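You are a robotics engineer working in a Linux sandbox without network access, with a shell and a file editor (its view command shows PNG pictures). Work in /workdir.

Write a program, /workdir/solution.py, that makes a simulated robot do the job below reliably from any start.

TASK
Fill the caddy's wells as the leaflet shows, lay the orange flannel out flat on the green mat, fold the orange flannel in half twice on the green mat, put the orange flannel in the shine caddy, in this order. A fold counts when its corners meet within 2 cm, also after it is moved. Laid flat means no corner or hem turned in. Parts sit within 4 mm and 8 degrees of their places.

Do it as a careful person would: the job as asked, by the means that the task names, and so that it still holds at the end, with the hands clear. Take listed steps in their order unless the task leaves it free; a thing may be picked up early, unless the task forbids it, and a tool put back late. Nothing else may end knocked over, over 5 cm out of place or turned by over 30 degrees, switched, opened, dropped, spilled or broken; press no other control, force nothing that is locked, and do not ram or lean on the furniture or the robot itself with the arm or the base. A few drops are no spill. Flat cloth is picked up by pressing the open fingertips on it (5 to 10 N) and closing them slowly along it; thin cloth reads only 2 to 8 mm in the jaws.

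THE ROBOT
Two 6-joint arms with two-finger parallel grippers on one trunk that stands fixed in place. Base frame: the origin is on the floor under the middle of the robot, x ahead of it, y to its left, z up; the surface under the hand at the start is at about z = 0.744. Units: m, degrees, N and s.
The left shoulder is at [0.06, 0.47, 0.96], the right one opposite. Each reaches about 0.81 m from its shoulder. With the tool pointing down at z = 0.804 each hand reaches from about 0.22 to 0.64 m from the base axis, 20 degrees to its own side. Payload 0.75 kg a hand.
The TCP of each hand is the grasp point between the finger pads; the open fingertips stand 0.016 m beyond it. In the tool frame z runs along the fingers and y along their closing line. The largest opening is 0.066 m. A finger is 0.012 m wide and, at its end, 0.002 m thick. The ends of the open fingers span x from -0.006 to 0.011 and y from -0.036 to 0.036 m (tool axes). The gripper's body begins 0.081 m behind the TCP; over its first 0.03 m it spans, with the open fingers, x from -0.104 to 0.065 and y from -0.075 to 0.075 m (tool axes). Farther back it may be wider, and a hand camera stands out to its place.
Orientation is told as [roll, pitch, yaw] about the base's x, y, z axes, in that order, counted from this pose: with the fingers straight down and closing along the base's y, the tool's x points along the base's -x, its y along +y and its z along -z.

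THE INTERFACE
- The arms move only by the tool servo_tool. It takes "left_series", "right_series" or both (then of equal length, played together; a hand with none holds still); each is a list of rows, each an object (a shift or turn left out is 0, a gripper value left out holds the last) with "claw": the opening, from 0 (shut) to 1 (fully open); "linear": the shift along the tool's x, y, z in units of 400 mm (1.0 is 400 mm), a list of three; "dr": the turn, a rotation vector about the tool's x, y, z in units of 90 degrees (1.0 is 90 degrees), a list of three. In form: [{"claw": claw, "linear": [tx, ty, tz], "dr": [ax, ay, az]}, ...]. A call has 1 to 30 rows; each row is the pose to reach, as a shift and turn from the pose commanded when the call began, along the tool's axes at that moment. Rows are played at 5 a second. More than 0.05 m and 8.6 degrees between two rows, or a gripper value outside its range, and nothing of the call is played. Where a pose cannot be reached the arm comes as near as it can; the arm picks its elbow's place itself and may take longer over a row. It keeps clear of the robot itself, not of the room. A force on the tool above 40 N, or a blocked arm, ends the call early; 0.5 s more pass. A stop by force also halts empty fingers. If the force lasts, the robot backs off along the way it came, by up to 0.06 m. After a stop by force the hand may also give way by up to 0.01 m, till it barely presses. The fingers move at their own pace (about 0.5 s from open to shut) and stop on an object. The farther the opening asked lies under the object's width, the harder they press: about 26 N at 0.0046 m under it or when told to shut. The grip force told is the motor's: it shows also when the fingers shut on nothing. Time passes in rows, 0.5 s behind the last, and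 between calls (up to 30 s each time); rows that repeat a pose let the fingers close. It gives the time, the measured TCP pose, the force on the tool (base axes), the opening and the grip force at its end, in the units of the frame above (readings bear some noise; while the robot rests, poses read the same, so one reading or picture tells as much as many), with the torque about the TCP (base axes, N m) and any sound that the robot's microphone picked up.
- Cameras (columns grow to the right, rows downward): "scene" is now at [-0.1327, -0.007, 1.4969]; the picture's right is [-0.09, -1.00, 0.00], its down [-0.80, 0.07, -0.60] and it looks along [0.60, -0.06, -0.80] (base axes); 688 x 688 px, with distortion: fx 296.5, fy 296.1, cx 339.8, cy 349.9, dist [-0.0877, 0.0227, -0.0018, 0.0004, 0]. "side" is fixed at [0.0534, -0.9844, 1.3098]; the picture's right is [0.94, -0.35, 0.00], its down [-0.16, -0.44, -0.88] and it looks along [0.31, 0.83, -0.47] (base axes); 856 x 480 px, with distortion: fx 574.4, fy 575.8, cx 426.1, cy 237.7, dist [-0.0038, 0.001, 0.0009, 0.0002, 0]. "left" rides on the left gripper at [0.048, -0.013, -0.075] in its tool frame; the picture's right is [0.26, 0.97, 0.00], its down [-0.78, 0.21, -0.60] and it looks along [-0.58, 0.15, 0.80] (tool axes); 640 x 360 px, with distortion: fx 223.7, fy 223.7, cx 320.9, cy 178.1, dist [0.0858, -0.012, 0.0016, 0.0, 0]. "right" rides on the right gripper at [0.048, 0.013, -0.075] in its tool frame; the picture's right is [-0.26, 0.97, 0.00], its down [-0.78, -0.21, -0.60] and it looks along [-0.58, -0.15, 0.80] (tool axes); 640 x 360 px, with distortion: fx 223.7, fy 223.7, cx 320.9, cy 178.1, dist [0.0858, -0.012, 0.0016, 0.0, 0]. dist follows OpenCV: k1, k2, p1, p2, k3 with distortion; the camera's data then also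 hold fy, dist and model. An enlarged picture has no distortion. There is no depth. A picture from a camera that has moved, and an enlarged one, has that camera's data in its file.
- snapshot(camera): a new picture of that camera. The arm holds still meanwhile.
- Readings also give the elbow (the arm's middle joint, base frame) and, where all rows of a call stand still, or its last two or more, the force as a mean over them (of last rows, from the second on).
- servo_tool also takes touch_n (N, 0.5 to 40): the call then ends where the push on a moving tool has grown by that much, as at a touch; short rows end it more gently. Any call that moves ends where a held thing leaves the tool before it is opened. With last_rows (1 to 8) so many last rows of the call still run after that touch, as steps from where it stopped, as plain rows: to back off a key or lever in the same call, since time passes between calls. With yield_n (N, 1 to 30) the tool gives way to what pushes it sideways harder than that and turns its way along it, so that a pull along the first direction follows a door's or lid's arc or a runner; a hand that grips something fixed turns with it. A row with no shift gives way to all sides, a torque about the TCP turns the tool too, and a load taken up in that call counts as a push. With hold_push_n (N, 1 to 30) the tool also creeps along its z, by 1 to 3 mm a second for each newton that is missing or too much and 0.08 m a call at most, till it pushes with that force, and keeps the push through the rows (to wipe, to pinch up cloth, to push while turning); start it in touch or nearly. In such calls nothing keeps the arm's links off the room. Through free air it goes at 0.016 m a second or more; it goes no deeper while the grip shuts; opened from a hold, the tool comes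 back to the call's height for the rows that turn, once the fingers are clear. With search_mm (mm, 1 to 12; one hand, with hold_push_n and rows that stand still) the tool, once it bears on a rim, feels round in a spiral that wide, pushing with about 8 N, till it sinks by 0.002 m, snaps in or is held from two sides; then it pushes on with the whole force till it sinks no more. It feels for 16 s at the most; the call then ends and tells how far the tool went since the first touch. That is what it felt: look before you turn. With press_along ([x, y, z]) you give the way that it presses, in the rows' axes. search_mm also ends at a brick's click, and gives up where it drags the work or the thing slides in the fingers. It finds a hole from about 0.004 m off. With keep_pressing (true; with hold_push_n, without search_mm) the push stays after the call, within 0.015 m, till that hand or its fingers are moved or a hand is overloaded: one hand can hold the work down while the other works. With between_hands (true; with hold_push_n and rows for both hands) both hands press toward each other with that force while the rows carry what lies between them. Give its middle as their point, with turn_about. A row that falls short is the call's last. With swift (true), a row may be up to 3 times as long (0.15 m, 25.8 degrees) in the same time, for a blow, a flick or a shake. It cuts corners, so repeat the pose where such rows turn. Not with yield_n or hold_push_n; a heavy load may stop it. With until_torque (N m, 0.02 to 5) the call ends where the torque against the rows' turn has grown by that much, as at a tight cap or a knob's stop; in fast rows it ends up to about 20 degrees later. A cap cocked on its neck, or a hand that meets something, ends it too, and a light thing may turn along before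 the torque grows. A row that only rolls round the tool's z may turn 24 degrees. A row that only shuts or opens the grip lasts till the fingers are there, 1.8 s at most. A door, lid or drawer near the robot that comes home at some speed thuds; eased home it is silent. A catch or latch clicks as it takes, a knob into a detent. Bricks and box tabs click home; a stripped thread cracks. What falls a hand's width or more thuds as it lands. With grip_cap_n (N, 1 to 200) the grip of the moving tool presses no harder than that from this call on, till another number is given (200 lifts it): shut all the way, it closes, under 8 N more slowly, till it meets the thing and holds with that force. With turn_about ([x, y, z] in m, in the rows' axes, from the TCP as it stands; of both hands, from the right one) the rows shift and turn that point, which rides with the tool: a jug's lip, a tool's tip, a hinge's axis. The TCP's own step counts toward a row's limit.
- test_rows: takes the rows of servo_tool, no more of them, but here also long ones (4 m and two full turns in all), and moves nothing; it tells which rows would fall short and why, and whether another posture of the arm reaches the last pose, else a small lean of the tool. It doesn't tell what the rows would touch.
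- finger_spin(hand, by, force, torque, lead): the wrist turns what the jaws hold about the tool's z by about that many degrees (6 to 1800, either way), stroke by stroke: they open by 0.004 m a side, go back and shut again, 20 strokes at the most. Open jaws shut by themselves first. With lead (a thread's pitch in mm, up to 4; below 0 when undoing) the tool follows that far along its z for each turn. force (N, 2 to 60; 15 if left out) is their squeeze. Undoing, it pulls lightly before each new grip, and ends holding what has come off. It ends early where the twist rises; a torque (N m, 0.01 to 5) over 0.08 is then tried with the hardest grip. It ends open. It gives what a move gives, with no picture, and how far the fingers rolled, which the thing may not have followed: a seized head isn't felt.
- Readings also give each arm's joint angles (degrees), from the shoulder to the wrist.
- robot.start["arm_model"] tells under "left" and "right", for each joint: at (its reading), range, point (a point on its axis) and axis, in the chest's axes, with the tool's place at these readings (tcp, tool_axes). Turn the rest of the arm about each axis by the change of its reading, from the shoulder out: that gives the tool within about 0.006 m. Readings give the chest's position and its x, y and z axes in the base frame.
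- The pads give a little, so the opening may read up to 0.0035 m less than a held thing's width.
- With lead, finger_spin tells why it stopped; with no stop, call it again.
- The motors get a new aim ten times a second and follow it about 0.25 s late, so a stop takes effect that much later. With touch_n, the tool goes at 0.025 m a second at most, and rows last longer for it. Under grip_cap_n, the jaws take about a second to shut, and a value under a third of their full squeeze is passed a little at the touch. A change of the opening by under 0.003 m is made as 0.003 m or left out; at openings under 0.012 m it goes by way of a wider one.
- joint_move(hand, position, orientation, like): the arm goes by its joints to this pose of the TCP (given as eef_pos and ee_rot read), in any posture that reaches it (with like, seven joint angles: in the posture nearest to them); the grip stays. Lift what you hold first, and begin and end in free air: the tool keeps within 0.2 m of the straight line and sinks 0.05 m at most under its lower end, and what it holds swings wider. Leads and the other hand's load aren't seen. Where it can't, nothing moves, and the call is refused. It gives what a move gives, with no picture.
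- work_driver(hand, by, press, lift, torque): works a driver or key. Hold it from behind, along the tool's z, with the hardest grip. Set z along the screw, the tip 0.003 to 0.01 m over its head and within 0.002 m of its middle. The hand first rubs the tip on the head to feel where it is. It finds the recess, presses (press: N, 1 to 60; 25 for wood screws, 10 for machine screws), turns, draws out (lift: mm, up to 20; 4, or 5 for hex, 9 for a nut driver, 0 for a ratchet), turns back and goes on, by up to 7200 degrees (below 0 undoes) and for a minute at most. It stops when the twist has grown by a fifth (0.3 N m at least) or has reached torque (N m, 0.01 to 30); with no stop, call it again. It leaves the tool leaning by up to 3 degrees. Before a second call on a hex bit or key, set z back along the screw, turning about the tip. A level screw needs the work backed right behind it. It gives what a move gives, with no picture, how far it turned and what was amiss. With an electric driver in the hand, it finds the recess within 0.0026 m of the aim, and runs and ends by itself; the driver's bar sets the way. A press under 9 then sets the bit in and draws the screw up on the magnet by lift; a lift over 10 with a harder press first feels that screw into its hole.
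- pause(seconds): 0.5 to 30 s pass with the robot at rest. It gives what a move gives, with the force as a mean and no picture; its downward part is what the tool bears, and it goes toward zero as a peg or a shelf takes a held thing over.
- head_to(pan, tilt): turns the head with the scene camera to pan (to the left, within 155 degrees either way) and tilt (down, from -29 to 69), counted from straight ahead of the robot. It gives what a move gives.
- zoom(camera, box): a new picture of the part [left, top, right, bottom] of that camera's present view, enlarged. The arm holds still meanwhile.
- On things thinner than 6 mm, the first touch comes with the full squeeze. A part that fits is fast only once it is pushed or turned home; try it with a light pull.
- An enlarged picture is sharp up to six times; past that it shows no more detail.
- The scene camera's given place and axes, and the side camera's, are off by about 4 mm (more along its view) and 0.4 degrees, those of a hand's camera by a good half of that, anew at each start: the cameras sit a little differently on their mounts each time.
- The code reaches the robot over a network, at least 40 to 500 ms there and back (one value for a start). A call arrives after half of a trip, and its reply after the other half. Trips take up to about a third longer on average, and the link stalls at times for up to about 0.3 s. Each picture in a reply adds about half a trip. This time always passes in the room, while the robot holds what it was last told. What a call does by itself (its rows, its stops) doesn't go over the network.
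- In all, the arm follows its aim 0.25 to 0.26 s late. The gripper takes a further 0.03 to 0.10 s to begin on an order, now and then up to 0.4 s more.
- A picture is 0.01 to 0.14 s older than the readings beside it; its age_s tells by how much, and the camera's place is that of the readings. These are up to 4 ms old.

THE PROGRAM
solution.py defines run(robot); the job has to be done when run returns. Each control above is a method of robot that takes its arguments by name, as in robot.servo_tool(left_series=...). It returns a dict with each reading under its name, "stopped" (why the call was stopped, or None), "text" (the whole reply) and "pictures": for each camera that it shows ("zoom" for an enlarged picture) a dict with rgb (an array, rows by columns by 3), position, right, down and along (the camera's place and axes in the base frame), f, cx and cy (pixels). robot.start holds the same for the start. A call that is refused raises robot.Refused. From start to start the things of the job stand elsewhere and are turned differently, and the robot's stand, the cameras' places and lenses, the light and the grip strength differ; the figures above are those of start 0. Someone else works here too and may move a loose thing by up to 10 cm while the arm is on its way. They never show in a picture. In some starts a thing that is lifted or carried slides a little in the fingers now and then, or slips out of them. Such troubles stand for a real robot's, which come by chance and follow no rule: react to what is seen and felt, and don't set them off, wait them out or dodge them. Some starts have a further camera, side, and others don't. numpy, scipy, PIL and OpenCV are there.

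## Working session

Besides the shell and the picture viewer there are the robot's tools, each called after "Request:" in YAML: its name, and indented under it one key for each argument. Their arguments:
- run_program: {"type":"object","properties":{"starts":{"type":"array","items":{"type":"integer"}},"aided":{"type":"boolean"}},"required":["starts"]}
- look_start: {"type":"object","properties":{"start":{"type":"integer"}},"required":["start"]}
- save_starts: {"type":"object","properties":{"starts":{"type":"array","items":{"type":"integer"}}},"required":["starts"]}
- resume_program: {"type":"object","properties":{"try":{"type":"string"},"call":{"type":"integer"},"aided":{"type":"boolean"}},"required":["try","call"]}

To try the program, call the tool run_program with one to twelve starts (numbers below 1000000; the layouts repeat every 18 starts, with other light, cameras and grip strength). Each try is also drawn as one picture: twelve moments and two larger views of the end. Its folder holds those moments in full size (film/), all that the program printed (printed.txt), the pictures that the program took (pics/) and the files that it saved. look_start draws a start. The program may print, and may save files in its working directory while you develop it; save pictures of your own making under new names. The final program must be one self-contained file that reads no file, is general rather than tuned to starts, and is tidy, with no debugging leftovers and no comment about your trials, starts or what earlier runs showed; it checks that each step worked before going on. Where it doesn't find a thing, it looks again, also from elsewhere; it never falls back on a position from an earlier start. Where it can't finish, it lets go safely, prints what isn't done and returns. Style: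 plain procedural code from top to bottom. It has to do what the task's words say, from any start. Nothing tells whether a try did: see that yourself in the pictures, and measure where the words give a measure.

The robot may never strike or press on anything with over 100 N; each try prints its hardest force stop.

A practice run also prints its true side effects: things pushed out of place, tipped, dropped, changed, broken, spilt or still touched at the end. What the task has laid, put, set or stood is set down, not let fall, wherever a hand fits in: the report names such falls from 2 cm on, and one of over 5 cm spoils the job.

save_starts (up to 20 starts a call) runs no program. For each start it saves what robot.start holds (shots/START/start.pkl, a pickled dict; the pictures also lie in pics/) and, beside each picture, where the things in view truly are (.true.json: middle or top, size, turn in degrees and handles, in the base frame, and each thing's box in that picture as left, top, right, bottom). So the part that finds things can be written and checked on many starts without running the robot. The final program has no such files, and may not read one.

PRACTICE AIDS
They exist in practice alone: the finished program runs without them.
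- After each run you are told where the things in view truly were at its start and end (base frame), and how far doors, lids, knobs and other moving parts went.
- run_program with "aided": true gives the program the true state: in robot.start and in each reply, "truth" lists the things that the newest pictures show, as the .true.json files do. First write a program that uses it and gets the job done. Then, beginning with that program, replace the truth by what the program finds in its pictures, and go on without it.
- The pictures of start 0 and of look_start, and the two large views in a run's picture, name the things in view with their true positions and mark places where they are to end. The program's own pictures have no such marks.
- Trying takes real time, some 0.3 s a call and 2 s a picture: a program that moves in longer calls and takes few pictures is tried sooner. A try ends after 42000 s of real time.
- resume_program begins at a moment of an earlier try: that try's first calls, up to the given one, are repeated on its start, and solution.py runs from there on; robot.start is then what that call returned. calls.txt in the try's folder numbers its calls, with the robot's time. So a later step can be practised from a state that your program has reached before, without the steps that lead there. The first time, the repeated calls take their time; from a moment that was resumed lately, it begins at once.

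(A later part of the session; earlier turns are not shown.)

View /workdir/pics/a.png

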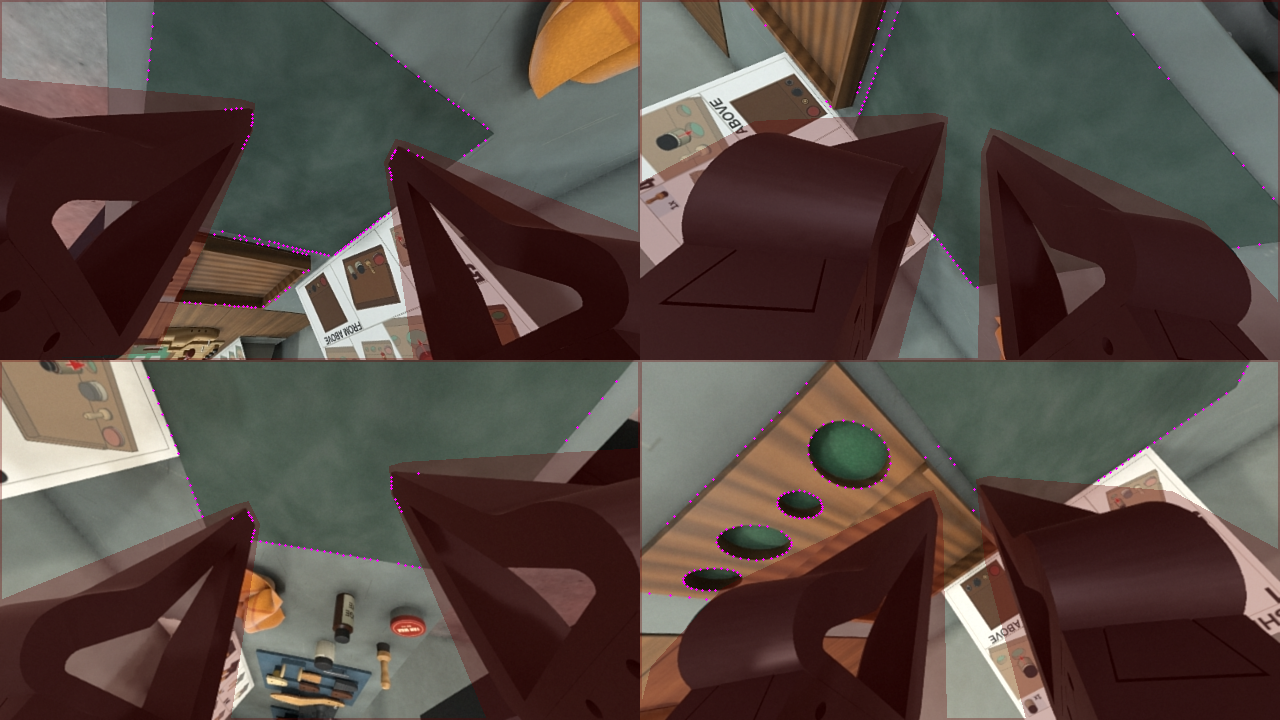

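```bash
cd /workdir && ls dev && cat dev/10_core.py
```

```text
10_core.py
20_survey.py
base0.py
build.sh
dbg.py
e1.py
e2.py
e3.py
load.py
mont.py
obs1.pkl
t1.py
t10.py
t11.py
t12.py
t2.py
t3.py
t4.py
t5.py
t6.py
t7.py
t8.py
t9.py
util.py
"""Fills the shine caddy, lays the flannel flat, folds it twice and puts it in the caddy."""
import math

import cv2
import numpy as np
from scipy.ndimage import map_coordinates
from scipy.optimize import least_squares
from scipy.spatial.transform import Rotation

# ---------------------------------------------------------------- the robot

HANDS = ("left", "right")
SIDE = {"left": 1.0, "right": -1.0}
SHOULDER = {hand: np.array([0.06, 0.47 * SIDE[hand], 0.96]) for hand in HANDS}
UPPER_ARM, FOREARM, WRIST_TO_TCP = 0.3058, 0.300, 0.1997
TIP = 0.016  # the fingertips beyond the TCP
FULL_OPENING = 0.066
JOINT_LOW = np.radians([-170, -85, 14, -150, 12, -165])
JOINT_HIGH = np.radians([170, 79.5, 160, 150, 120, 165])
JOINT_FRICTION = np.array([0.0031, 0.0139, 0.0120, 0.0032, 0.0041, 0.0071])  # rad of command lost to friction
JOINT_SOFTNESS = np.array([0.0, 0.029, 0.030, 0.045, 0.045, 0.056])  # rad of sag per unit of gravity load
PLATFORM_X, PLATFORM_Z = 0.18, 0.83  # front edge and top of the robot's stand
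UP = np.array([0.0, 0.0, 1.0])
FINGERS_DOWN = np.diag([-1.0, 1.0, -1.0])

# What the program knows: the robot, its last readings, its calibration and the places of things.
state = {}


class Trouble(Exception):
    """A step could not be done."""


# ---------------------------------------------------------------- geometry

def unit(v):
    return v / max(np.linalg.norm(v), 1e-12)


def turn(vector):
    return Rotation.from_rotvec(vector).as_matrix()


def turn_between(start, end):
    """The rotation vector, in base axes, that takes one set of axes to another."""
    return Rotation.from_matrix(end @ start.T).as_rotvec()


def at_height(point, z):
    return np.array([point[0], point[1], z])


def heading(angle):
    return np.array([math.cos(angle), math.sin(angle), 0.0])


def bearing(vector):
    return math.atan2(vector[1], vector[0])


def wrapped(angle, period=2 * math.pi):
    return (angle + period / 2) % period - period / 2


def from_frame(frame, points):
    """Base coordinates of points given in a level frame (x, y, yaw)."""
    return np.asarray(points, float) @ turn(UP * frame[2]).T + [frame[0], frame[1], 0.0]


def to_frame(frame, points):
    return (np.asarray(points, float) - [frame[0], frame[1], 0.0]) @ turn(UP * frame[2])


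# ---------------------------------------------------------------- kinematics

def joints_of(hand, position, axes):
    """The six joint angles that give a TCP pose, with the elbow up."""
    reach = position - WRIST_TO_TCP * axes[:, 2] - SHOULDER[hand]
    out, length = unit(at_height(reach, 0.0)), np.linalg.norm(reach)
    across = np.array([-out[1], out[0], 0.0])
    cosine = (UPPER_ARM ** 2 + length ** 2 - FOREARM ** 2) / (2 * UPPER_ARM * length)
    rise = math.atan2(reach[2], reach @ out) + math.acos(min(cosine, 1.0))
    forearm = unit(reach - UPPER_ARM * (math.cos(rise) * out + math.sin(rise) * UP))
    hinge = unit(np.cross(forearm, axes[:, 2]))
    return np.array([
        bearing(out), math.pi / 2 - rise, rise - math.atan2(forearm[2], forearm @ out),
        math.atan2(np.cross(across, hinge) @ forearm, across @ hinge),
        math.acos(np.clip(forearm @ axes[:, 2], -1, 1)),
        math.atan2(np.cross(hinge, axes[:, 1]) @ axes[:, 2], hinge @ axes[:, 1])])


def arm_shape(hand, q):
    """Elbow, wrist, wrist hinge axis and tool axes for six joint angles."""
    out = heading(q[0])
    across = np.array([-out[1], out[0], 0.0])
    elbow = SHOULDER[hand] + UPPER_ARM * (math.sin(q[1]) * out + math.cos(q[1]) * UP)
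    forearm = math.sin(q[1] + q[2]) * out + math.cos(q[1] + q[2]) * UP
    hinge = math.cos(q[3]) * across + math.sin(q[3]) * np.cross(forearm, across)
    z = math.cos(q[4]) * forearm + math.sin(q[4]) * np.cross(hinge, forearm)
    y = math.cos(q[5]) * hinge + math.sin(q[5]) * np.cross(z, hinge)
    return elbow, elbow + FOREARM * forearm, hinge, np.array([np.cross(y, z), y, z]).T


def pose_of(hand, q):
    _, wrist, _, axes = arm_shape(hand, q)
    return wrist + WRIST_TO_TCP * axes[:, 2], axes


def gravity_load(hand, q):
    """The pull of the arm's weight on each joint, as a lever length."""
    elbow, wrist, hinge, axes = arm_shape(hand, q)
    tcp = wrist + WRIST_TO_TCP * axes[:, 2]
    out, shoulder = heading(q[0]), SHOULDER[hand]
    hand_moment = np.cross(tcp - wrist - 0.04 * axes[:, 0], -UP)
    return np.array([0.0, (elbow + tcp - 2 * shoulder) @ out, (0.7 * wrist + 0.3 * tcp - elbow) @ out,
                     hand_moment @ unit(wrist - elbow), hand_moment @ hinge, hand_moment @ axes[:, 2]])


def joint_error(hand, q, errors):
    """How far the joints truly stand beyond their readings."""
    load = gravity_load(hand, q)
    return errors[:6] + errors[6:12] * load + errors[12:18] * np.tanh(load / 0.01)


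def true_pose(hand, q, errors):
    position, axes = pose_of(hand, q + joint_error(hand, q, errors))
    return position + errors[18:21] + axes @ errors[21:24], axes


def readings_for(hand, position, axes):
    """The joint readings at which the tool truly has this pose."""
    errors = state["errors"][hand]
    q = joints_of(hand, position - errors[18:21] - axes @ errors[21:24], axes)
    return q - joint_error(hand, q - errors[:6], errors)


def within_reach(hand, position, axes):
    q = readings_for(hand, position, axes)
    return bool(np.all(q > JOINT_LOW) and np.all(q < JOINT_HIGH))


def tool_axes(facing, lean=np.zeros(3)):
    """Fingers down with the camera looking along a bearing, then the tips swung toward lean (rad)."""
    return turn(np.cross(lean, UP)) @ turn(UP * facing) @ FINGERS_DOWN


def outward(hand, position):
    return unit(at_height(position - SHOULDER[hand], 0.0))


# ---------------------------------------------------------------- moving

def command(name, **arguments):
    reply = getattr(state["robot"], name)(**arguments)
    if "left_eef_pos" in reply:
        state["readings"] = reply
    return reply


def read_pose(hand):
    readings = state["readings"]
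    axes = Rotation.from_euler("xyz", readings[hand + "_ee_rot"], degrees=True).as_matrix() @ FINGERS_DOWN
    return np.array(readings[hand + "_eef_pos"]), axes


def read_joints(hand):
    return joints_of(hand, *read_pose(hand))


def hand_pose(hand):
    """Where the tool truly is."""
    return true_pose(hand, read_joints(hand), state["errors"][hand])


def opening(hand):
    return state["readings"][hand + "_grip_width"]


def motor_aim(hand, q, going):
    """The pose to command so that the soft joints, going this way, come to rest at readings q."""
    return pose_of(hand, q - JOINT_SOFTNESS * gravity_load(hand, q) + JOINT_FRICTION * going + state["trim"][hand])


def play(aims, claws=None, **options):
    """Plays lists of commanded poses, for one hand or both, in one call."""
    series = {}
    for hand, poses in aims.items():
        origin, frame = state["aim"][hand]
        rows = [{"linear": (frame.T @ (position - origin) / 0.4).tolist(),
                 "dr": (frame.T @ turn_between(frame, axes) / (math.pi / 2)).tolist()} for position, axes in poses]
        for row, claw in zip(rows, (claws or {}).get(hand, [])):
            row["claw"] = float(np.clip(claw, 0.0, 1.0))
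        series[hand + "_series"] = rows
    reply = command("servo_tool", **series, **options)
    for hand, poses in aims.items():
        state["aim"][hand] = poses[-1]
        if reply["stopped"]:
            take_stock(hand)
    return reply


def take_stock(hand):
    """Takes the pose that the readings tell as the goal, after a call that ended at a place of its own."""
    state["goal"][hand] = hand_pose(hand)
    state["going"][hand] = np.zeros(6)
    state["aim"][hand] = motor_aim(hand, read_joints(hand), 0.0)


def blend(hand, start, end, share, swing):
    """A pose between two others: on the straight line, or swinging round the shoulder."""
    position = start[0] + share * (end[0] - start[0])
    angle = 0.0
    if swing:
        first, last = start[0] - SHOULDER[hand], end[0] - SHOULDER[hand]
        angle = wrapped(bearing(last) - bearing(first))
        position = SHOULDER[hand] + turn(UP * angle * share) @ (first + share * (turn(-UP * angle) @ last - first))
    between = turn_between(start[1], turn(-UP * angle) @ end[1])
    return position, turn(UP * angle * share) @ turn(between * share) @ start[1]


def follow(paths, step=0.03, swing=False, **options):
    """Takes the hands together through lists of true poses, at most step metres a row."""
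    aims = {hand: [] for hand in paths}
    for leg in range(len(next(iter(paths.values())))):
        ends = {hand: (state["goal"][hand], path[leg]) for hand, path in paths.items()}
        count = 1
        for hand, (start, end) in ends.items():
            middle = blend(hand, start, end, 0.5, swing)
            for a, b in ((start, middle), (middle, end)):
                count = max(count, math.ceil(2 * np.linalg.norm(b[0] - a[0]) / step - 1e-6),
                            math.ceil(2 * np.linalg.norm(turn_between(a[1], b[1])) / 0.11))
        for hand, (start, end) in ends.items():
            last = readings_for(hand, *start)
            for row in range(1, count + 1):
                q = readings_for(hand, *blend(hand, start, end, row / count, swing))
                state["going"][hand] = np.clip(state["going"][hand] + (q - last) / 0.002, -1, 1)
                aims[hand].append(motor_aim(hand, q, state["going"][hand]))
                last = q
            state["goal"][hand] = end
    aims = short_rows(aims)
    for first in range(0, len(next(iter(aims.values()))), 30):
        reply = play({hand: poses[first:first + 30] for hand, poses in aims.items()}, **options)
        if reply["stopped"]:
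            break
    return reply


def short_rows(aims):
    """Splits the rows that would be too long to be played."""
    split = {hand: [] for hand in aims}
    for row in range(len(next(iter(aims.values())))):
        ends = {hand: (poses[row - 1] if row else state["aim"][hand], poses[row]) for hand, poses in aims.items()}
        count = math.ceil(max(max(np.linalg.norm(b[0] - a[0]) / 0.049, np.linalg.norm(turn_between(a[1], b[1])) / 0.147,
                                  1.0) for a, b in ends.values()))
        for hand, (start, end) in ends.items():
            split[hand] += [blend(hand, start, end, (k + 1) / count, False) for k in range(count)]
    return split


def move(hand, position, axes=None, **options):
    return follow({hand: [(position, state["goal"][hand][1] if axes is None else axes)]}, **options)


def settle(hands, tolerance=0.001, tries=4):
    """Nudges the joints until the hands rest at their goals."""
    for _ in range(tries):
        aims = {}
        for hand in hands:
            if np.linalg.norm(hand_pose(hand)[0] - state["goal"][hand][0]) > tolerance:
                wanted = readings_for(hand, *state["goal"][hand])
                miss = wanted - read_joints(hand)
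                miss[np.abs(miss) < 0.0006] = 0.0
                reverse = miss * state["going"][hand] < 0
                state["trim"][hand] = np.clip(state["trim"][hand] + np.where(reverse, 0.5, 1.0) * miss, -0.04, 0.04)
                state["going"][hand] = np.where(miss != 0, np.sign(miss) * np.where(reverse, 0.7, 1.0),
                                                state["going"][hand])
                aims[hand] = [motor_aim(hand, wanted, state["going"][hand])]
        if not aims:
            break
        play(short_rows(aims))


def set_jaws(widths, rows=1, **options):
    """Opens or closes the jaws of some hands to the given widths, over so many rows."""
    claws = {hand: np.linspace(opening(hand), width, rows + 1)[1:] / FULL_OPENING for hand, width in widths.items()}
    return play({hand: [state["aim"][hand]] * rows for hand in widths}, claws, **options)


def reset_aim(hand):
    """Commands the present goal outright, so that the commanded pose is known again. Only in free air."""
    state["trim"][hand] = np.zeros(6)
    position, axes = motor_aim(hand, readings_for(hand, *state["goal"][hand]), state["going"][hand])
    angles = Rotation.from_matrix(axes @ FINGERS_DOWN).as_euler("xyz", degrees=True)
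    try:
        command("joint_move", hand=hand, position=position.tolist(), orientation=angles.tolist(),
                like=state["readings"][hand + "_joint angles"])
        state["aim"][hand] = (position, axes)
    except state["robot"].Refused:
        take_stock(hand)


def park(hands):
    """Lifts the hands and swings them aside, out of the scene camera's view of the bench."""
    paths = {}
    for hand in hands:
        position, axes = state["goal"][hand]
        out = outward(hand, position)
        span = min((position - SHOULDER[hand]) @ out, 0.4)
        facing = math.radians(35) * SIDE[hand]
        paths[hand] = [(at_height(SHOULDER[hand] + span * out, 1.0), tool_axes(bearing(out))),
                       (at_height(SHOULDER[hand] + 0.27 * heading(facing), 1.06), tool_axes(facing))]
    follow(paths, step=0.04, swing=True)


# ---------------------------------------------------------------- cameras

def camera_axes(view):
    return np.array([view["right"], view["down"], view["along"]]).T


def placed(view, position, axes):
    return dict(view, position=position, right=axes[:, 0], down=axes[:, 1], along=axes[:, 2])


def project(view, points):
    local = (np.asarray(points, float) - view["position"]) @ camera_axes(view)
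    depth = np.maximum(local[..., 2], 1e-3)
    x, y = np.clip(local[..., 0] / depth, -2, 2), np.clip(local[..., 1] / depth, -2, 2)
    k1, k2, p1, p2, k3 = view.get("dist", np.zeros(5))
    r2 = x * x + y * y
    scale = 1 + r2 * (k1 + r2 * (k2 + r2 * k3))
    u = x * scale + 2 * p1 * x * y + p2 * (r2 + 2 * x * x)
    v = y * scale + p1 * (r2 + 2 * y * y) + 2 * p2 * x * y
    return np.stack([view["f"] * u + view["cx"], view.get("fy", view["f"]) * v + view["cy"]], -1)


def sight_lines(view, pixels):
    matrix = np.array([[view["f"], 0, view["cx"]], [0, view.get("fy", view["f"]), view["cy"]], [0, 0, 1]])
    flat = cv2.undistortPoints(np.array(pixels, float).reshape(-1, 1, 2), matrix,
                               np.array(view.get("dist", np.zeros(5)), float))[:, 0]
    return np.c_[flat, np.ones(len(flat))] @ camera_axes(view).T


def on_level(view, pixels, z):
    """Where the lines of sight through pixels meet a level plane."""
    lines = sight_lines(view, pixels)
    return view["position"] + lines * ((z - view["position"][2]) / lines[:, 2])[:, None]


def sample(image, pixels):
    """Values of a picture at pixels; zero outside it."""
    shape = pixels.shape[:-1]
    flat = pixels.reshape(-1, 2).astype(np.float32)
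    grid = np.resize(flat, (-(-max(len(flat), 1) // 1024), 1024, 2))
    values = cv2.remap(image, grid, None, cv2.INTER_LINEAR)
    return values.reshape((-1,) + image.shape[2:])[:len(flat)].reshape(shape + image.shape[2:])


def level_grid(low, high, cell, z):
    xs, ys = np.meshgrid(np.arange(low[0], high[0], cell), np.arange(low[1], high[1], cell), indexing="ij")
    return np.stack([xs, ys, np.full_like(xs, z)], -1)


def corrected_scene(view, errors):
    return placed(view, view["position"] + errors[:3], turn(errors[3:6]) @ camera_axes(view))


def scene_view():
    view = command("snapshot", camera="scene")["pictures"]["scene"]
    state["lens"] = view
    return corrected_scene(view, state["scene errors"])


def scene_zoom(points):
    """An enlarged picture from the scene camera that holds these points."""
    pixels = project(corrected_scene(state["lens"], state["scene errors"]), points)
    size = np.array(state["lens"]["rgb"].shape[1::-1], float)
    half = min(max(np.ptp(pixels, axis=0).max() / 2, size[0] / 12), size.min() / 2)
    middle = np.clip((pixels.min(0) + pixels.max(0)) / 2, half, size - half)
    view = command("zoom", camera="scene", box=np.r_[middle - half, middle + half].tolist())["pictures"]["zoom"]
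    return corrected_scene(view, state["scene errors"])


def corrected_hand(view, errors):
    position, axes = true_pose(view["hand"], view["joints"], errors)
    mount, mount_axes = state["mount"][view["hand"]]
    mount, mount_axes = mount + errors[24:27], turn(errors[27:30]) @ mount_axes
    return dict(placed(view, position + axes @ mount, axes @ mount_axes), mount=(mount, mount_axes),
                tool=(position, axes))


def in_tool_frame(view):
    return placed(view, *view["mount"])


def hand_view(hand, box=None):
    """A picture from a hand's camera, or an enlarged part of it."""
    if box is None:
        view = command("snapshot", camera=hand)["pictures"][hand]
    else:
        view = command("zoom", camera=hand, box=[float(v) for v in box])["pictures"]["zoom"]
    mount, mount_axes = state["mount"][hand]
    axes = Rotation.from_matrix(camera_axes(view) @ mount_axes.T).as_matrix()
    view = dict(view, hand=hand, opening=opening(hand), joints=joints_of(hand, view["position"] - axes @ mount, axes))
    return corrected_hand(view, state["errors"][hand])


def begin(robot):
    state.update(robot=robot, readings=robot.start, lens=robot.start["pictures"]["scene"], goal={}, going={}, aim={},
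                 mount={}, errors={hand: np.zeros(30) for hand in HANDS}, trim={hand: np.zeros(6) for hand in HANDS})
    state["scene errors"] = np.zeros(6)
    for hand in HANDS:
        view, (position, axes) = robot.start["pictures"][hand], read_pose(hand)
        state["mount"][hand] = (axes.T @ (view["position"] - position),
                                Rotation.from_matrix(axes.T @ camera_axes(view)).as_matrix())
        take_stock(hand)
        reset_aim(hand)
```

```bash
cd /workdir && cat dev/20_survey.py && cat dev/dbg.py dev/load.py dev/build.sh
```

```text
# ---------------------------------------------------------------- the mat and the caddy

BENCH_Z, MAT_Z, TRAY_Z, DECK_Z, WALL_Z = 0.740, 0.744, 0.746, 0.759, 0.770
MAT_HALF = 0.18
CADDY_HALF = np.array([0.1475, 0.125])
DECK_BACK = -0.06  # where the deck with the wells meets the tray, along the caddy
WELLS = np.array([[-0.1025, 0.083], [-0.1025, 0.020], [-0.1025, -0.037], [-0.1025, -0.095]])
WELL_RADII = np.array([0.029, 0.015, 0.023, 0.0175])
BENCH_LOW, BENCH_HIGH = (0.17, -0.75), (0.85, 0.80)  # the part of the bench that is searched


def log_colours(view, blur=0.8):
    return np.log(cv2.GaussianBlur(view["rgb"].astype(np.float32), (0, 0), blur) + 6)


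def patches(mask, smallest):
    """The connected parts of a mask, largest first."""
    count, labels, stats, _ = cv2.connectedComponentsWithStats(mask.astype(np.uint8), connectivity=4)
    order = sorted(range(1, count), key=lambda k: -stats[k, cv2.CC_STAT_AREA])
    return [labels == k for k in order if stats[k, cv2.CC_STAT_AREA] >= smallest]


def opened(mask, size):
    kernel = cv2.getStructuringElement(cv2.MORPH_ELLIPSE, (size, size))
    return cv2.morphologyEx(mask.astype(np.uint8), cv2.MORPH_OPEN, kernel) > 0


def filled(mask):
    outlines, _ = cv2.findContours(mask.astype(np.uint8), cv2.RETR_EXTERNAL, cv2.CHAIN_APPROX_SIMPLE)
    return cv2.drawContours(np.zeros(mask.shape, np.uint8), outlines, -1, 1, cv2.FILLED) > 0


def bench_colour(colours):
    """The most common pale, nearly grey colour among these."""
    colours = colours.reshape(-1, 3)
    grey = colours[(np.ptp(colours, axis=1) < 0.3) & (colours.mean(1) > np.median(colours.mean(1)) - 0.1)]
    return np.median(grey, axis=0)


def spot_mat(view):
    """The rough frame of the mat: a dark green square of the right size, whose near edge may be hidden."""
    cell = 0.003
    grid = level_grid(BENCH_LOW, BENCH_HIGH, cell, MAT_Z)
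    colours = sample(log_colours(view), project(view, grid))
    tint = colours - bench_colour(colours)
    green = tint[..., 1] - (tint[..., 0] + tint[..., 2]) / 2
    for patch in patches(opened((tint.mean(-1) < -0.25) & (green > 0.045), 5), 0.05 / cell ** 2):
        points = grid[patch]
        yaw = wrapped(math.radians(cv2.minAreaRect(points[:, :2].astype(np.float32))[2]), math.pi / 2)
        low, high = np.percentile(to_frame((0, 0, yaw), points), [0.5, 99.5], axis=0)
        if abs(high[1] - low[1] - 2 * MAT_HALF) < 0.04:
            middle = from_frame((0, 0, yaw), [high[0] - MAT_HALF, (low[1] + high[1]) / 2, 0])
            return np.array([middle[0], middle[1], yaw])
    return None


def spot_caddy(view):
    """The rough frame of the caddy, from the green floors of its wells in the wood."""
    cell = 0.002
    grid = level_grid(BENCH_LOW, BENCH_HIGH, cell, DECK_Z)
    colours = sample(log_colours(view, 0.5), project(view, grid))
    tint = colours - bench_colour(colours)
    wood = tint[..., 0] - tint[..., 1] > 0.15
    felt = opened(tint[..., 1] - (tint[..., 0] + tint[..., 2]) / 2 > 0.12, 3)
    holes = [grid[patch].mean(0) for patch in patches(felt, 20) if patch.sum() < 0.003 / cell ** 2]
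    outline = np.array([[x, y, 0] for x in np.linspace(-0.05, 0.13, 6) for y in np.linspace(-0.11, 0.11, 6)])
    rim = np.array([heading(angle) for angle in np.linspace(0, 2 * math.pi, 12, endpoint=False)])
    inner = np.concatenate([np.r_[well, 0] + 0.35 * radius * rim for well, radius in zip(WELLS, WELL_RADII)])
    outer = np.concatenate([np.r_[well, 0] + (radius + 0.006) * rim for well, radius in zip(WELLS, WELL_RADII)])
    best, found = 2.2, None
    for first, second in ((0, 2), (0, 3), (1, 3)):
        for a in holes:
            for b in holes:
                if abs(np.linalg.norm(a - b) - np.linalg.norm(WELLS[first] - WELLS[second])) < 0.01:
                    yaw = wrapped(bearing(a - b) - math.pi / 2)
                    middle = (a + b) / 2 - from_frame((0, 0, yaw), np.r_[(WELLS[first] + WELLS[second]) / 2, 0])
                    frame = np.array([middle[0], middle[1], yaw])
                    shares = [sample(wood.astype(np.float32), (from_frame(frame, part)[:, 1::-1] - BENCH_LOW[::-1])
                                     / cell).mean() for part in (outline, outer, inner)]
                    score = shares[0] + shares[1] + 1 - shares[2]
                    if score > best:
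                        best, found = score, frame
    return found


def box_outline(view, frame, half, top, count):
    """Points and outward normals, in its frame, along the outline that a low box shows against the bench."""
    eye = to_frame(frame, view["position"])
    points, normals = [], []
    for axis, sign in ((0, 1), (0, -1), (1, 1), (1, -1)):
        side = np.zeros((count, 3))
        side[:, axis] = sign * half[axis]
        side[:, 1 - axis] = np.linspace(-0.94, 0.94, count) * half[1 - axis]
        side[:, 2] = BENCH_Z if sign * eye[axis] > half[axis] else top(side)
        points.append(side)
        normals.append(np.tile(sign * np.eye(3)[axis], (count, 1)))
    return np.concatenate(points), np.concatenate(normals)


def ring(radius, count):
    normals = np.array([heading(angle) for angle in np.linspace(0, 2 * math.pi, count, endpoint=False)])
    return radius * normals, normals


def well_outlines(numbers):
    rings = [ring(WELL_RADII[k], 28) for k in numbers]
    return (np.concatenate([points + np.r_[WELLS[k], DECK_Z] for k, (points, _) in zip(numbers, rings)]),
            np.concatenate([normals for _, normals in rings]))


# Points that enclose a finger, in tool axes, with y counted outward from its gripping face.
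FINGER = np.array([[0.0095, -0.0015, 0.017], [-0.003, -0.0015, 0.017], [0.0095, 0.004, 0.017], [0.019, 0.026, -0.030],
                   [0.027, 0.025, -0.046], [0.025, 0.026, -0.058], [0.024, -0.001, -0.050], [-0.024, -0.001, -0.056],
                   [-0.024, 0.045, -0.060], [0.010, 0.045, -0.060]])


def free_of_fingers(view):
    """A mask of the pixels that the camera's own hand does not cover."""
    mask = np.ones(view["rgb"].shape[:2], np.float32)
    mask[:2], mask[-2:], mask[:, :2], mask[:, -2:] = 0, 0, 0, 0
    if "hand" in view:
        for sign in (1, -1):
            pixels = project(in_tool_frame(view), (FINGER + [0, view["opening"] / 2, 0]) * [1, sign, 1])
            cv2.fillConvexPoly(mask, cv2.convexHull(np.round(pixels).astype(np.int32)), 0)
    return mask


def find_edges(view, points, normals, reach, strength, free, tangents=None):
    """Searches across each outline point for its edge. Gives the points found, their pixels and pixel normals."""
    colours = view.setdefault("colours", None)
    if colours is None:
        colours = view["colours"] = log_colours(view)
    tangents = np.cross(normals, UP) if tangents is None else tangents
    pixels = project(view, points)
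    along = project(view, points + 0.0005 * tangents) - pixels
    across = along[:, ::-1] * [-1, 1] / (np.linalg.norm(along, axis=1, keepdims=True) + 1e-9)
    across *= np.sign(((project(view, points + 0.0005 * normals) - pixels) * across).sum(1, keepdims=True))
    offsets = np.arange(-reach - 2.0, reach + 2.1, 0.5)
    line = pixels[:, None] + offsets[None, :, None] * across[:, None]
    values, usable = sample(colours, line), sample(free, line) > 0.99
    usable = usable[:, :-8] & usable[:, 8:]
    scores = strength(values[:, :-8], values[:, 8:]) * usable
    steps = np.linalg.norm(np.exp(values[:, 5:-3]) - np.exp(values[:, 3:-5]), axis=-1) * (scores > 0)
    best = (steps * scores)[:, 1:-1].argmax(1) + 1
    before, peak, after = (steps[np.arange(len(points)), best + k] for k in (-1, 0, 1))
    shift = offsets[4:-4][best] + 0.25 * (before - after) / np.minimum(before - 2 * peak + after, -1e-6)
    ahead = (points - view["position"]) @ view["along"] > 0.02
    good = ahead & (np.minimum(before, after) > 0) & (peak >= np.maximum(before, after)) & usable[:, len(offsets) // 2 - 4]
    return good, (pixels + shift[:, None] * across)[good], across[good]


def edge_misses(view, points, pixels, normals):
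    return ((project(view, points) - pixels) * normals).sum(1)


def mat_edges(view, frame, reach, free):
    inside = project(view, from_frame(frame, level_grid((-0.14, -0.14), (0.15, 0.15), 0.01, MAT_Z).reshape(-1, 3)))
    inside = inside[sample(free, inside) > 0.99]
    if len(inside) < 10:
        return np.zeros((0, 3)), np.zeros((0, 2)), np.zeros((0, 2))
    mat = np.median(sample(log_colours(view), inside), axis=0)

    def strength(inner, outer):
        tint = inner - mat
        like_mat = (np.ptp(tint, axis=-1) < 0.14) & (np.abs(tint.mean(-1)) < 0.5)
        step = outer - inner
        return np.clip(step.mean(-1) - 0.12, 0, 0.3) * like_mat * (np.ptp(step, axis=-1) < 0.4)

    points, normals = box_outline(view, frame, (MAT_HALF, MAT_HALF), lambda side: MAT_Z, 36)
    shown = from_frame(frame, points)[:, 0] > hidden_before(view)
    points, normals = points[shown], normals[shown]
    good, pixels, across = find_edges(view, from_frame(frame, points), from_frame((0, 0, frame[2]), normals), reach,
                                      strength, free)
    return points[good], pixels, across


def hidden_before(view):
    """The bench nearer than this x is hidden from the camera by the robot's stand."""
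    eye = view["position"]
    beyond = (PLATFORM_X - eye[0]) * (PLATFORM_Z - BENCH_Z) / max(eye[2] - PLATFORM_Z, 0.01)
    return PLATFORM_X + max(beyond, 0.0) + 0.012


def caddy_edges(view, frame, reach, free, wells):
    def wood_to_bench(inner, outer):
        step = outer - inner
        return np.clip(step[..., 2] - step[..., 0] - 0.25, 0, 0.4) * (step[..., 2] > 0.1)

    def well_to_wood(inner, outer):
        return np.clip(outer[..., 0] - inner[..., 0] - 0.15, 0, 0.4) * (outer[..., 0] - outer[..., 2] > 0.25)

    parts = [(box_outline(view, frame, CADDY_HALF, lambda side: np.where(side[:, 0] > DECK_BACK, WALL_Z, DECK_Z), 26),
              wood_to_bench)]
    if wells:
        parts.append((well_outlines(wells), well_to_wood))
    found = []
    for (points, normals), strength in parts:
        good, pixels, across = find_edges(view, from_frame(frame, points), from_frame((0, 0, frame[2]), normals),
                                          reach, strength, free)
        found.append((points[good], pixels, across))
    return [np.concatenate(column) for column in zip(*found)]


def corners_of(frame, half, z):
    return from_frame(frame, [[a * half[0], b * half[1], z] for a, b in ((1, 1), (-1, 1), (-1, -1), (1, -1))])


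def survey():
    """Finds the mat and the caddy, and from their shapes the errors of the scene camera's given place."""
    for attempt in range(3):
        view = scene_view()
        mat, caddy = spot_mat(view), spot_caddy(view)
        if mat is not None and caddy is not None:
            break
        command("head_to", pan=(-12.0, 12.0, 0.0)[attempt], tilt=55.0)
    else:
        raise Trouble("the mat or the caddy was not found")
    views = [scene_zoom(corners_of(mat, (MAT_HALF + 0.03, MAT_HALF + 0.03), MAT_Z)),
             scene_zoom(corners_of(caddy, CADDY_HALF + 0.03, DECK_Z))]
    fit_survey(views, mat, caddy)


def fit_survey(views, mat, caddy):
    spread = np.r_[[0.005] * 3, [0.007] * 3]
    guess = np.r_[np.zeros(6), mat, caddy]
    for reach in (22, 10, 5, 4):
        marks = []
        for view in views:
            seen, free = corrected_scene(view, guess[:6]), free_of_fingers(view)
            marks.append((view, mat_edges(seen, guess[6:9], reach, free),
                          caddy_edges(seen, guess[9:], reach, free, range(4) if reach < 20 else ())))

        def misses(x):
            return np.concatenate([edge_misses(corrected_scene(view, x[:6]), from_frame(frame, points), pixels, normals)
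                                   for view, *both in marks
                                   for frame, (points, pixels, normals) in zip((x[6:9], x[9:]), both)]
                                  + [3 * x[:6] / spread])

        fit = least_squares(misses, guess, loss="soft_l1", f_scale=max(0.7, reach / 8), x_scale=0.005)
        guess = fit.x
    state["scene errors"], state["mat"], state["caddy"] = guess[:6], guess[6:9], guess[9:]
    return fit.fun[:-6]


# ---------------------------------------------------------------- calibrating the arms

# Poses from which each hand's camera sees the mat and the caddy: x and y from the mat's middle, z, facing, lean.
LOOKOUTS = {
    "left": [(0.03, 0.30, 0.92, -10, 0), (-0.11, 0.32, 0.93, -40, 5), (0.0, 0.15, 0.89, -100, 10),
             (-0.03, 0.12, 0.90, -70, 5), (-0.20, 0.15, 0.91, -80, 25), (0.03, -0.08, 0.92, -60, 25),
             (-0.10, -0.07, 0.95, -30, 10), (-0.11, 0.01, 0.89, 30, 30)],
    "right": [(-0.10, -0.38, 0.89, 30, -5), (0.05, -0.41, 0.91, 110, 25), (-0.14, -0.16, 0.89, 100, 0),
              (0.0, 0.0, 0.90, 110, 10), (-0.07, -0.10, 0.89, 50, 10), (-0.03, 0.02, 0.94, 10, 0),
              (-0.03, 0.0, 0.90, -35, 10), (-0.12, -0.19, 0.89, -20, 25)]}


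def lookout(hand, x, y, z, facing, lean):
    position = from_frame(state["mat"], [x, y, z])
    position[0] = max(position[0], PLATFORM_X + 0.05)
    out = outward(hand, position)
    axes = tool_axes(state["mat"][2] + math.radians(facing), out * math.radians(lean))
    for _ in range(30):
        if not within_reach(hand, position + 0.02 * out, axes):
            position = position - 0.01 * out
    return position, axes


# The outline of each open fingertip as the right hand's camera sees it, in the plane of the tips (tool x and y).
TIP_OUTLINES = ([(0.0028, 0.0454), (0.0074, 0.0333), (0.0073, 0.0319), (-0.0025, 0.0317), (-0.0161, 0.0363)],
                [(0.0030, -0.0513), (0.0073, -0.0349), (0.0073, -0.0334), (-0.0020, -0.0332), (-0.0139, -0.0410)])


def tip_edges(view, reach):
    """Edge marks on the open fingertips, which show how the camera sits on its mount."""
    def dark_to_light(inner, outer):
        return np.clip((outer - inner).mean(-1) - 0.4, 0, 0.3)

    points, normals = [], []
    for outline in TIP_OUTLINES:
        corners = np.array([[x, -y * SIDE[view["hand"]], TIP] for x, y in outline])
        inside = corners[[0, 2, 3, 4]].mean(0) + [0, 0.003 * np.sign(corners[0, 1]), 0]
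        for a, b in ((0, 1), (2, 3), (3, 4)):
            normal = unit(np.cross(corners[b] - corners[a], UP))
            for share in np.linspace(0.25, 0.75, 4):
                points.append(corners[a] + share * (corners[b] - corners[a]))
                normals.append(normal * np.sign(normal @ (points[-1] - inside)))
    points = np.array(points)
    good, pixels, across = find_edges(in_tool_frame(view), points, np.array(normals), reach, dark_to_light,
                                      np.ones(view["rgb"].shape[:2], np.float32))
    return points[good], pixels, across


# Expected sizes of: joint offsets, give under load, backlash, shift of the arm's foot, of the tool, of the camera,
# and turn of the camera.
ERROR_SPREAD = np.r_[[0.03] * 6, 1e-4, 0.01, 0.01, 0.03, 0.03, 0.03, [1e-4] * 3, [0.004] * 3, [0.004] * 3, [0.001] * 3,
                     [0.0025] * 3, [0.003] * 3]


def fit_arm(views):
    """The errors of an arm's readings, from its camera's views of the mat, the caddy and its own fingertips."""
    guess = np.zeros(30)
    for reach in (34, 22, 12, 7, 4, 3):
        marks = []
        for view in views:
            seen = corrected_hand(view, guess * ERROR_SPREAD)
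            free = free_of_fingers(seen)
            mat, caddy = mat_edges(seen, state["mat"], reach, free), caddy_edges(seen, state["caddy"], reach, free,
                                                                                 range(4) if reach < 8 else ())
            marks.append((view, (np.r_[from_frame(state["mat"], mat[0]), from_frame(state["caddy"], caddy[0])],
                                 np.r_[mat[1], caddy[1]], np.r_[mat[2], caddy[2]]), tip_edges(seen, min(reach, 9))))

        def misses(x):
            rows = [2 * x]
            for view, bench, tips in marks:
                seen = corrected_hand(view, x * ERROR_SPREAD)
                rows += [edge_misses(seen, *bench), edge_misses(in_tool_frame(seen), *tips)]
            return np.concatenate(rows)

        fit = least_squares(misses, guess, loss="soft_l1" if reach > 20 else "cauchy", f_scale=max(1.5, reach / 5),
                            ftol=1e-4, max_nfev=25)
        guess = fit.x
    return guess * ERROR_SPREAD, fit.fun[30:]


def calibrate(hand):
    """Shows the mat and the caddy to a hand's camera from several poses and learns where the hand truly is."""
    views = []
    for attempt in range(3):
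        for number, (x, y, z, facing, lean) in enumerate(LOOKOUTS[hand]):
            position, axes = lookout(hand, x, y, z + 0.02 * attempt, facing + 7 * attempt, lean)
            if number == 0:
                move(hand, at_height(position, 1.0), axes, step=0.045, swing=True)
            move(hand, position, axes, step=0.04, swing=True)
            views.append(hand_view(hand))
        errors, misses = fit_arm(views)
        if np.sum(np.abs(misses) < 1.5) > max(0.7 * len(misses), 45 * len(views)):
            state["errors"][hand] = errors
            state["goal"][hand] = hand_pose(hand)
            return
    raise Trouble(f"the {hand} hand's camera did not see the mat well enough")


import pickle, time
CALLS = []
VIEWS = []
_command = command
def command(name, **arguments):
    reply = _command(name, **arguments)
    if reply.get("truth"): state["truth"] = reply["truth"]
    CALLS.append((name, arguments, {k: v for k, v in reply.items() if k not in ("pictures", "text")}))
    if reply.get("stopped"): log("STOPPED", name, reply["stopped"])
    return reply
def _keep(f):
    def g(*a, **k):
        v = f(*a, **k); VIEWS.append((len(CALLS), {k: x for k, x in v.items() if k != "rgb"})); return v
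    return g
hand_view, scene_zoom, scene_view = _keep(hand_view), _keep(scene_zoom), _keep(scene_view)
def log(*a):
    with np.printoptions(precision=4, suppress=True, linewidth=250), open("log.txt", "a") as f:
        print(len(CALLS), "t%.0f" % state["readings"]["clock"], *a, file=f)
def thing(name):
    return [t for t in state.get("truth") or state["robot"].start["truth"] if t["name"] == name][0]
def show(hand, tag=""):
    p, R = hand_pose(hand); g, G = state["goal"][hand]; r = state["readings"]
    log(tag, hand, p, "miss", np.round((p - g) * 1000, 1), np.round(np.degrees(turn_between(G, R)), 1), "F", r[hand + "_wrist_force"], "w", r[hand + "_grip_width"], r[hand + "_finger_force"])
def dump():
    pickle.dump((CALLS, VIEWS, {k: v for k, v in state.items() if k not in ("robot", "lens", "readings")}), open("log.pkl", "wb"))
import glob, pickle, json, os, sys
for _f in sorted(glob.glob('/workdir/dev/[1-8]0_*.py')): exec(compile(open(_f).read(), _f, 'exec'))
from PIL import Image
np.set_printoptions(precision=4, suppress=True, linewidth=220)
def saveim(p, a): Image.fromarray(np.clip(a, 0, 255).astype(np.uint8)).save(p)
def load_run(run):
    """calls, views (with rgb, 'call', 'file'), state"""
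    calls, views, st = pickle.load(open(run + '/log.pkl', 'rb'))
    fs = [f for f in sorted(glob.glob(run + '/pics/*.png'), key=lambda f: int(os.path.basename(f).split('_')[0])) if not os.path.basename(f).startswith('000')]
    out = []
    for (k, v), f in zip(views, fs):
        v = dict(v); v['rgb'] = np.array(Image.open(f).convert('RGB')); v['call'] = k; v['file'] = f; v.pop('colours', None); out.append(v)
    assert len(fs) == len(views), (len(fs), len(views))
    return calls, out, st
def truth_of(start):
    return {t['name']: t for t in json.load(open(f'/workdir/shots/{start % 18}/pics/000_scene.true.json'))['things']}
def num(run): return int(run.rstrip('/').split('start')[-1])
def tool_view(v):
    return placed(v, v['mount'][0], v['mount'][1])
#!/bin/bash
# build.sh exp.py -> dev build with logging; build.sh -> final
cd /workdir
if [ -n "$1" ]; then cat dev/[1-8]0_*.py dev/dbg.py "$@" > solution.py; else cat dev/[1-9]0_*.py > solution.py; fi
python3 -m py_compile solution.py && wc -l solution.py; date
```

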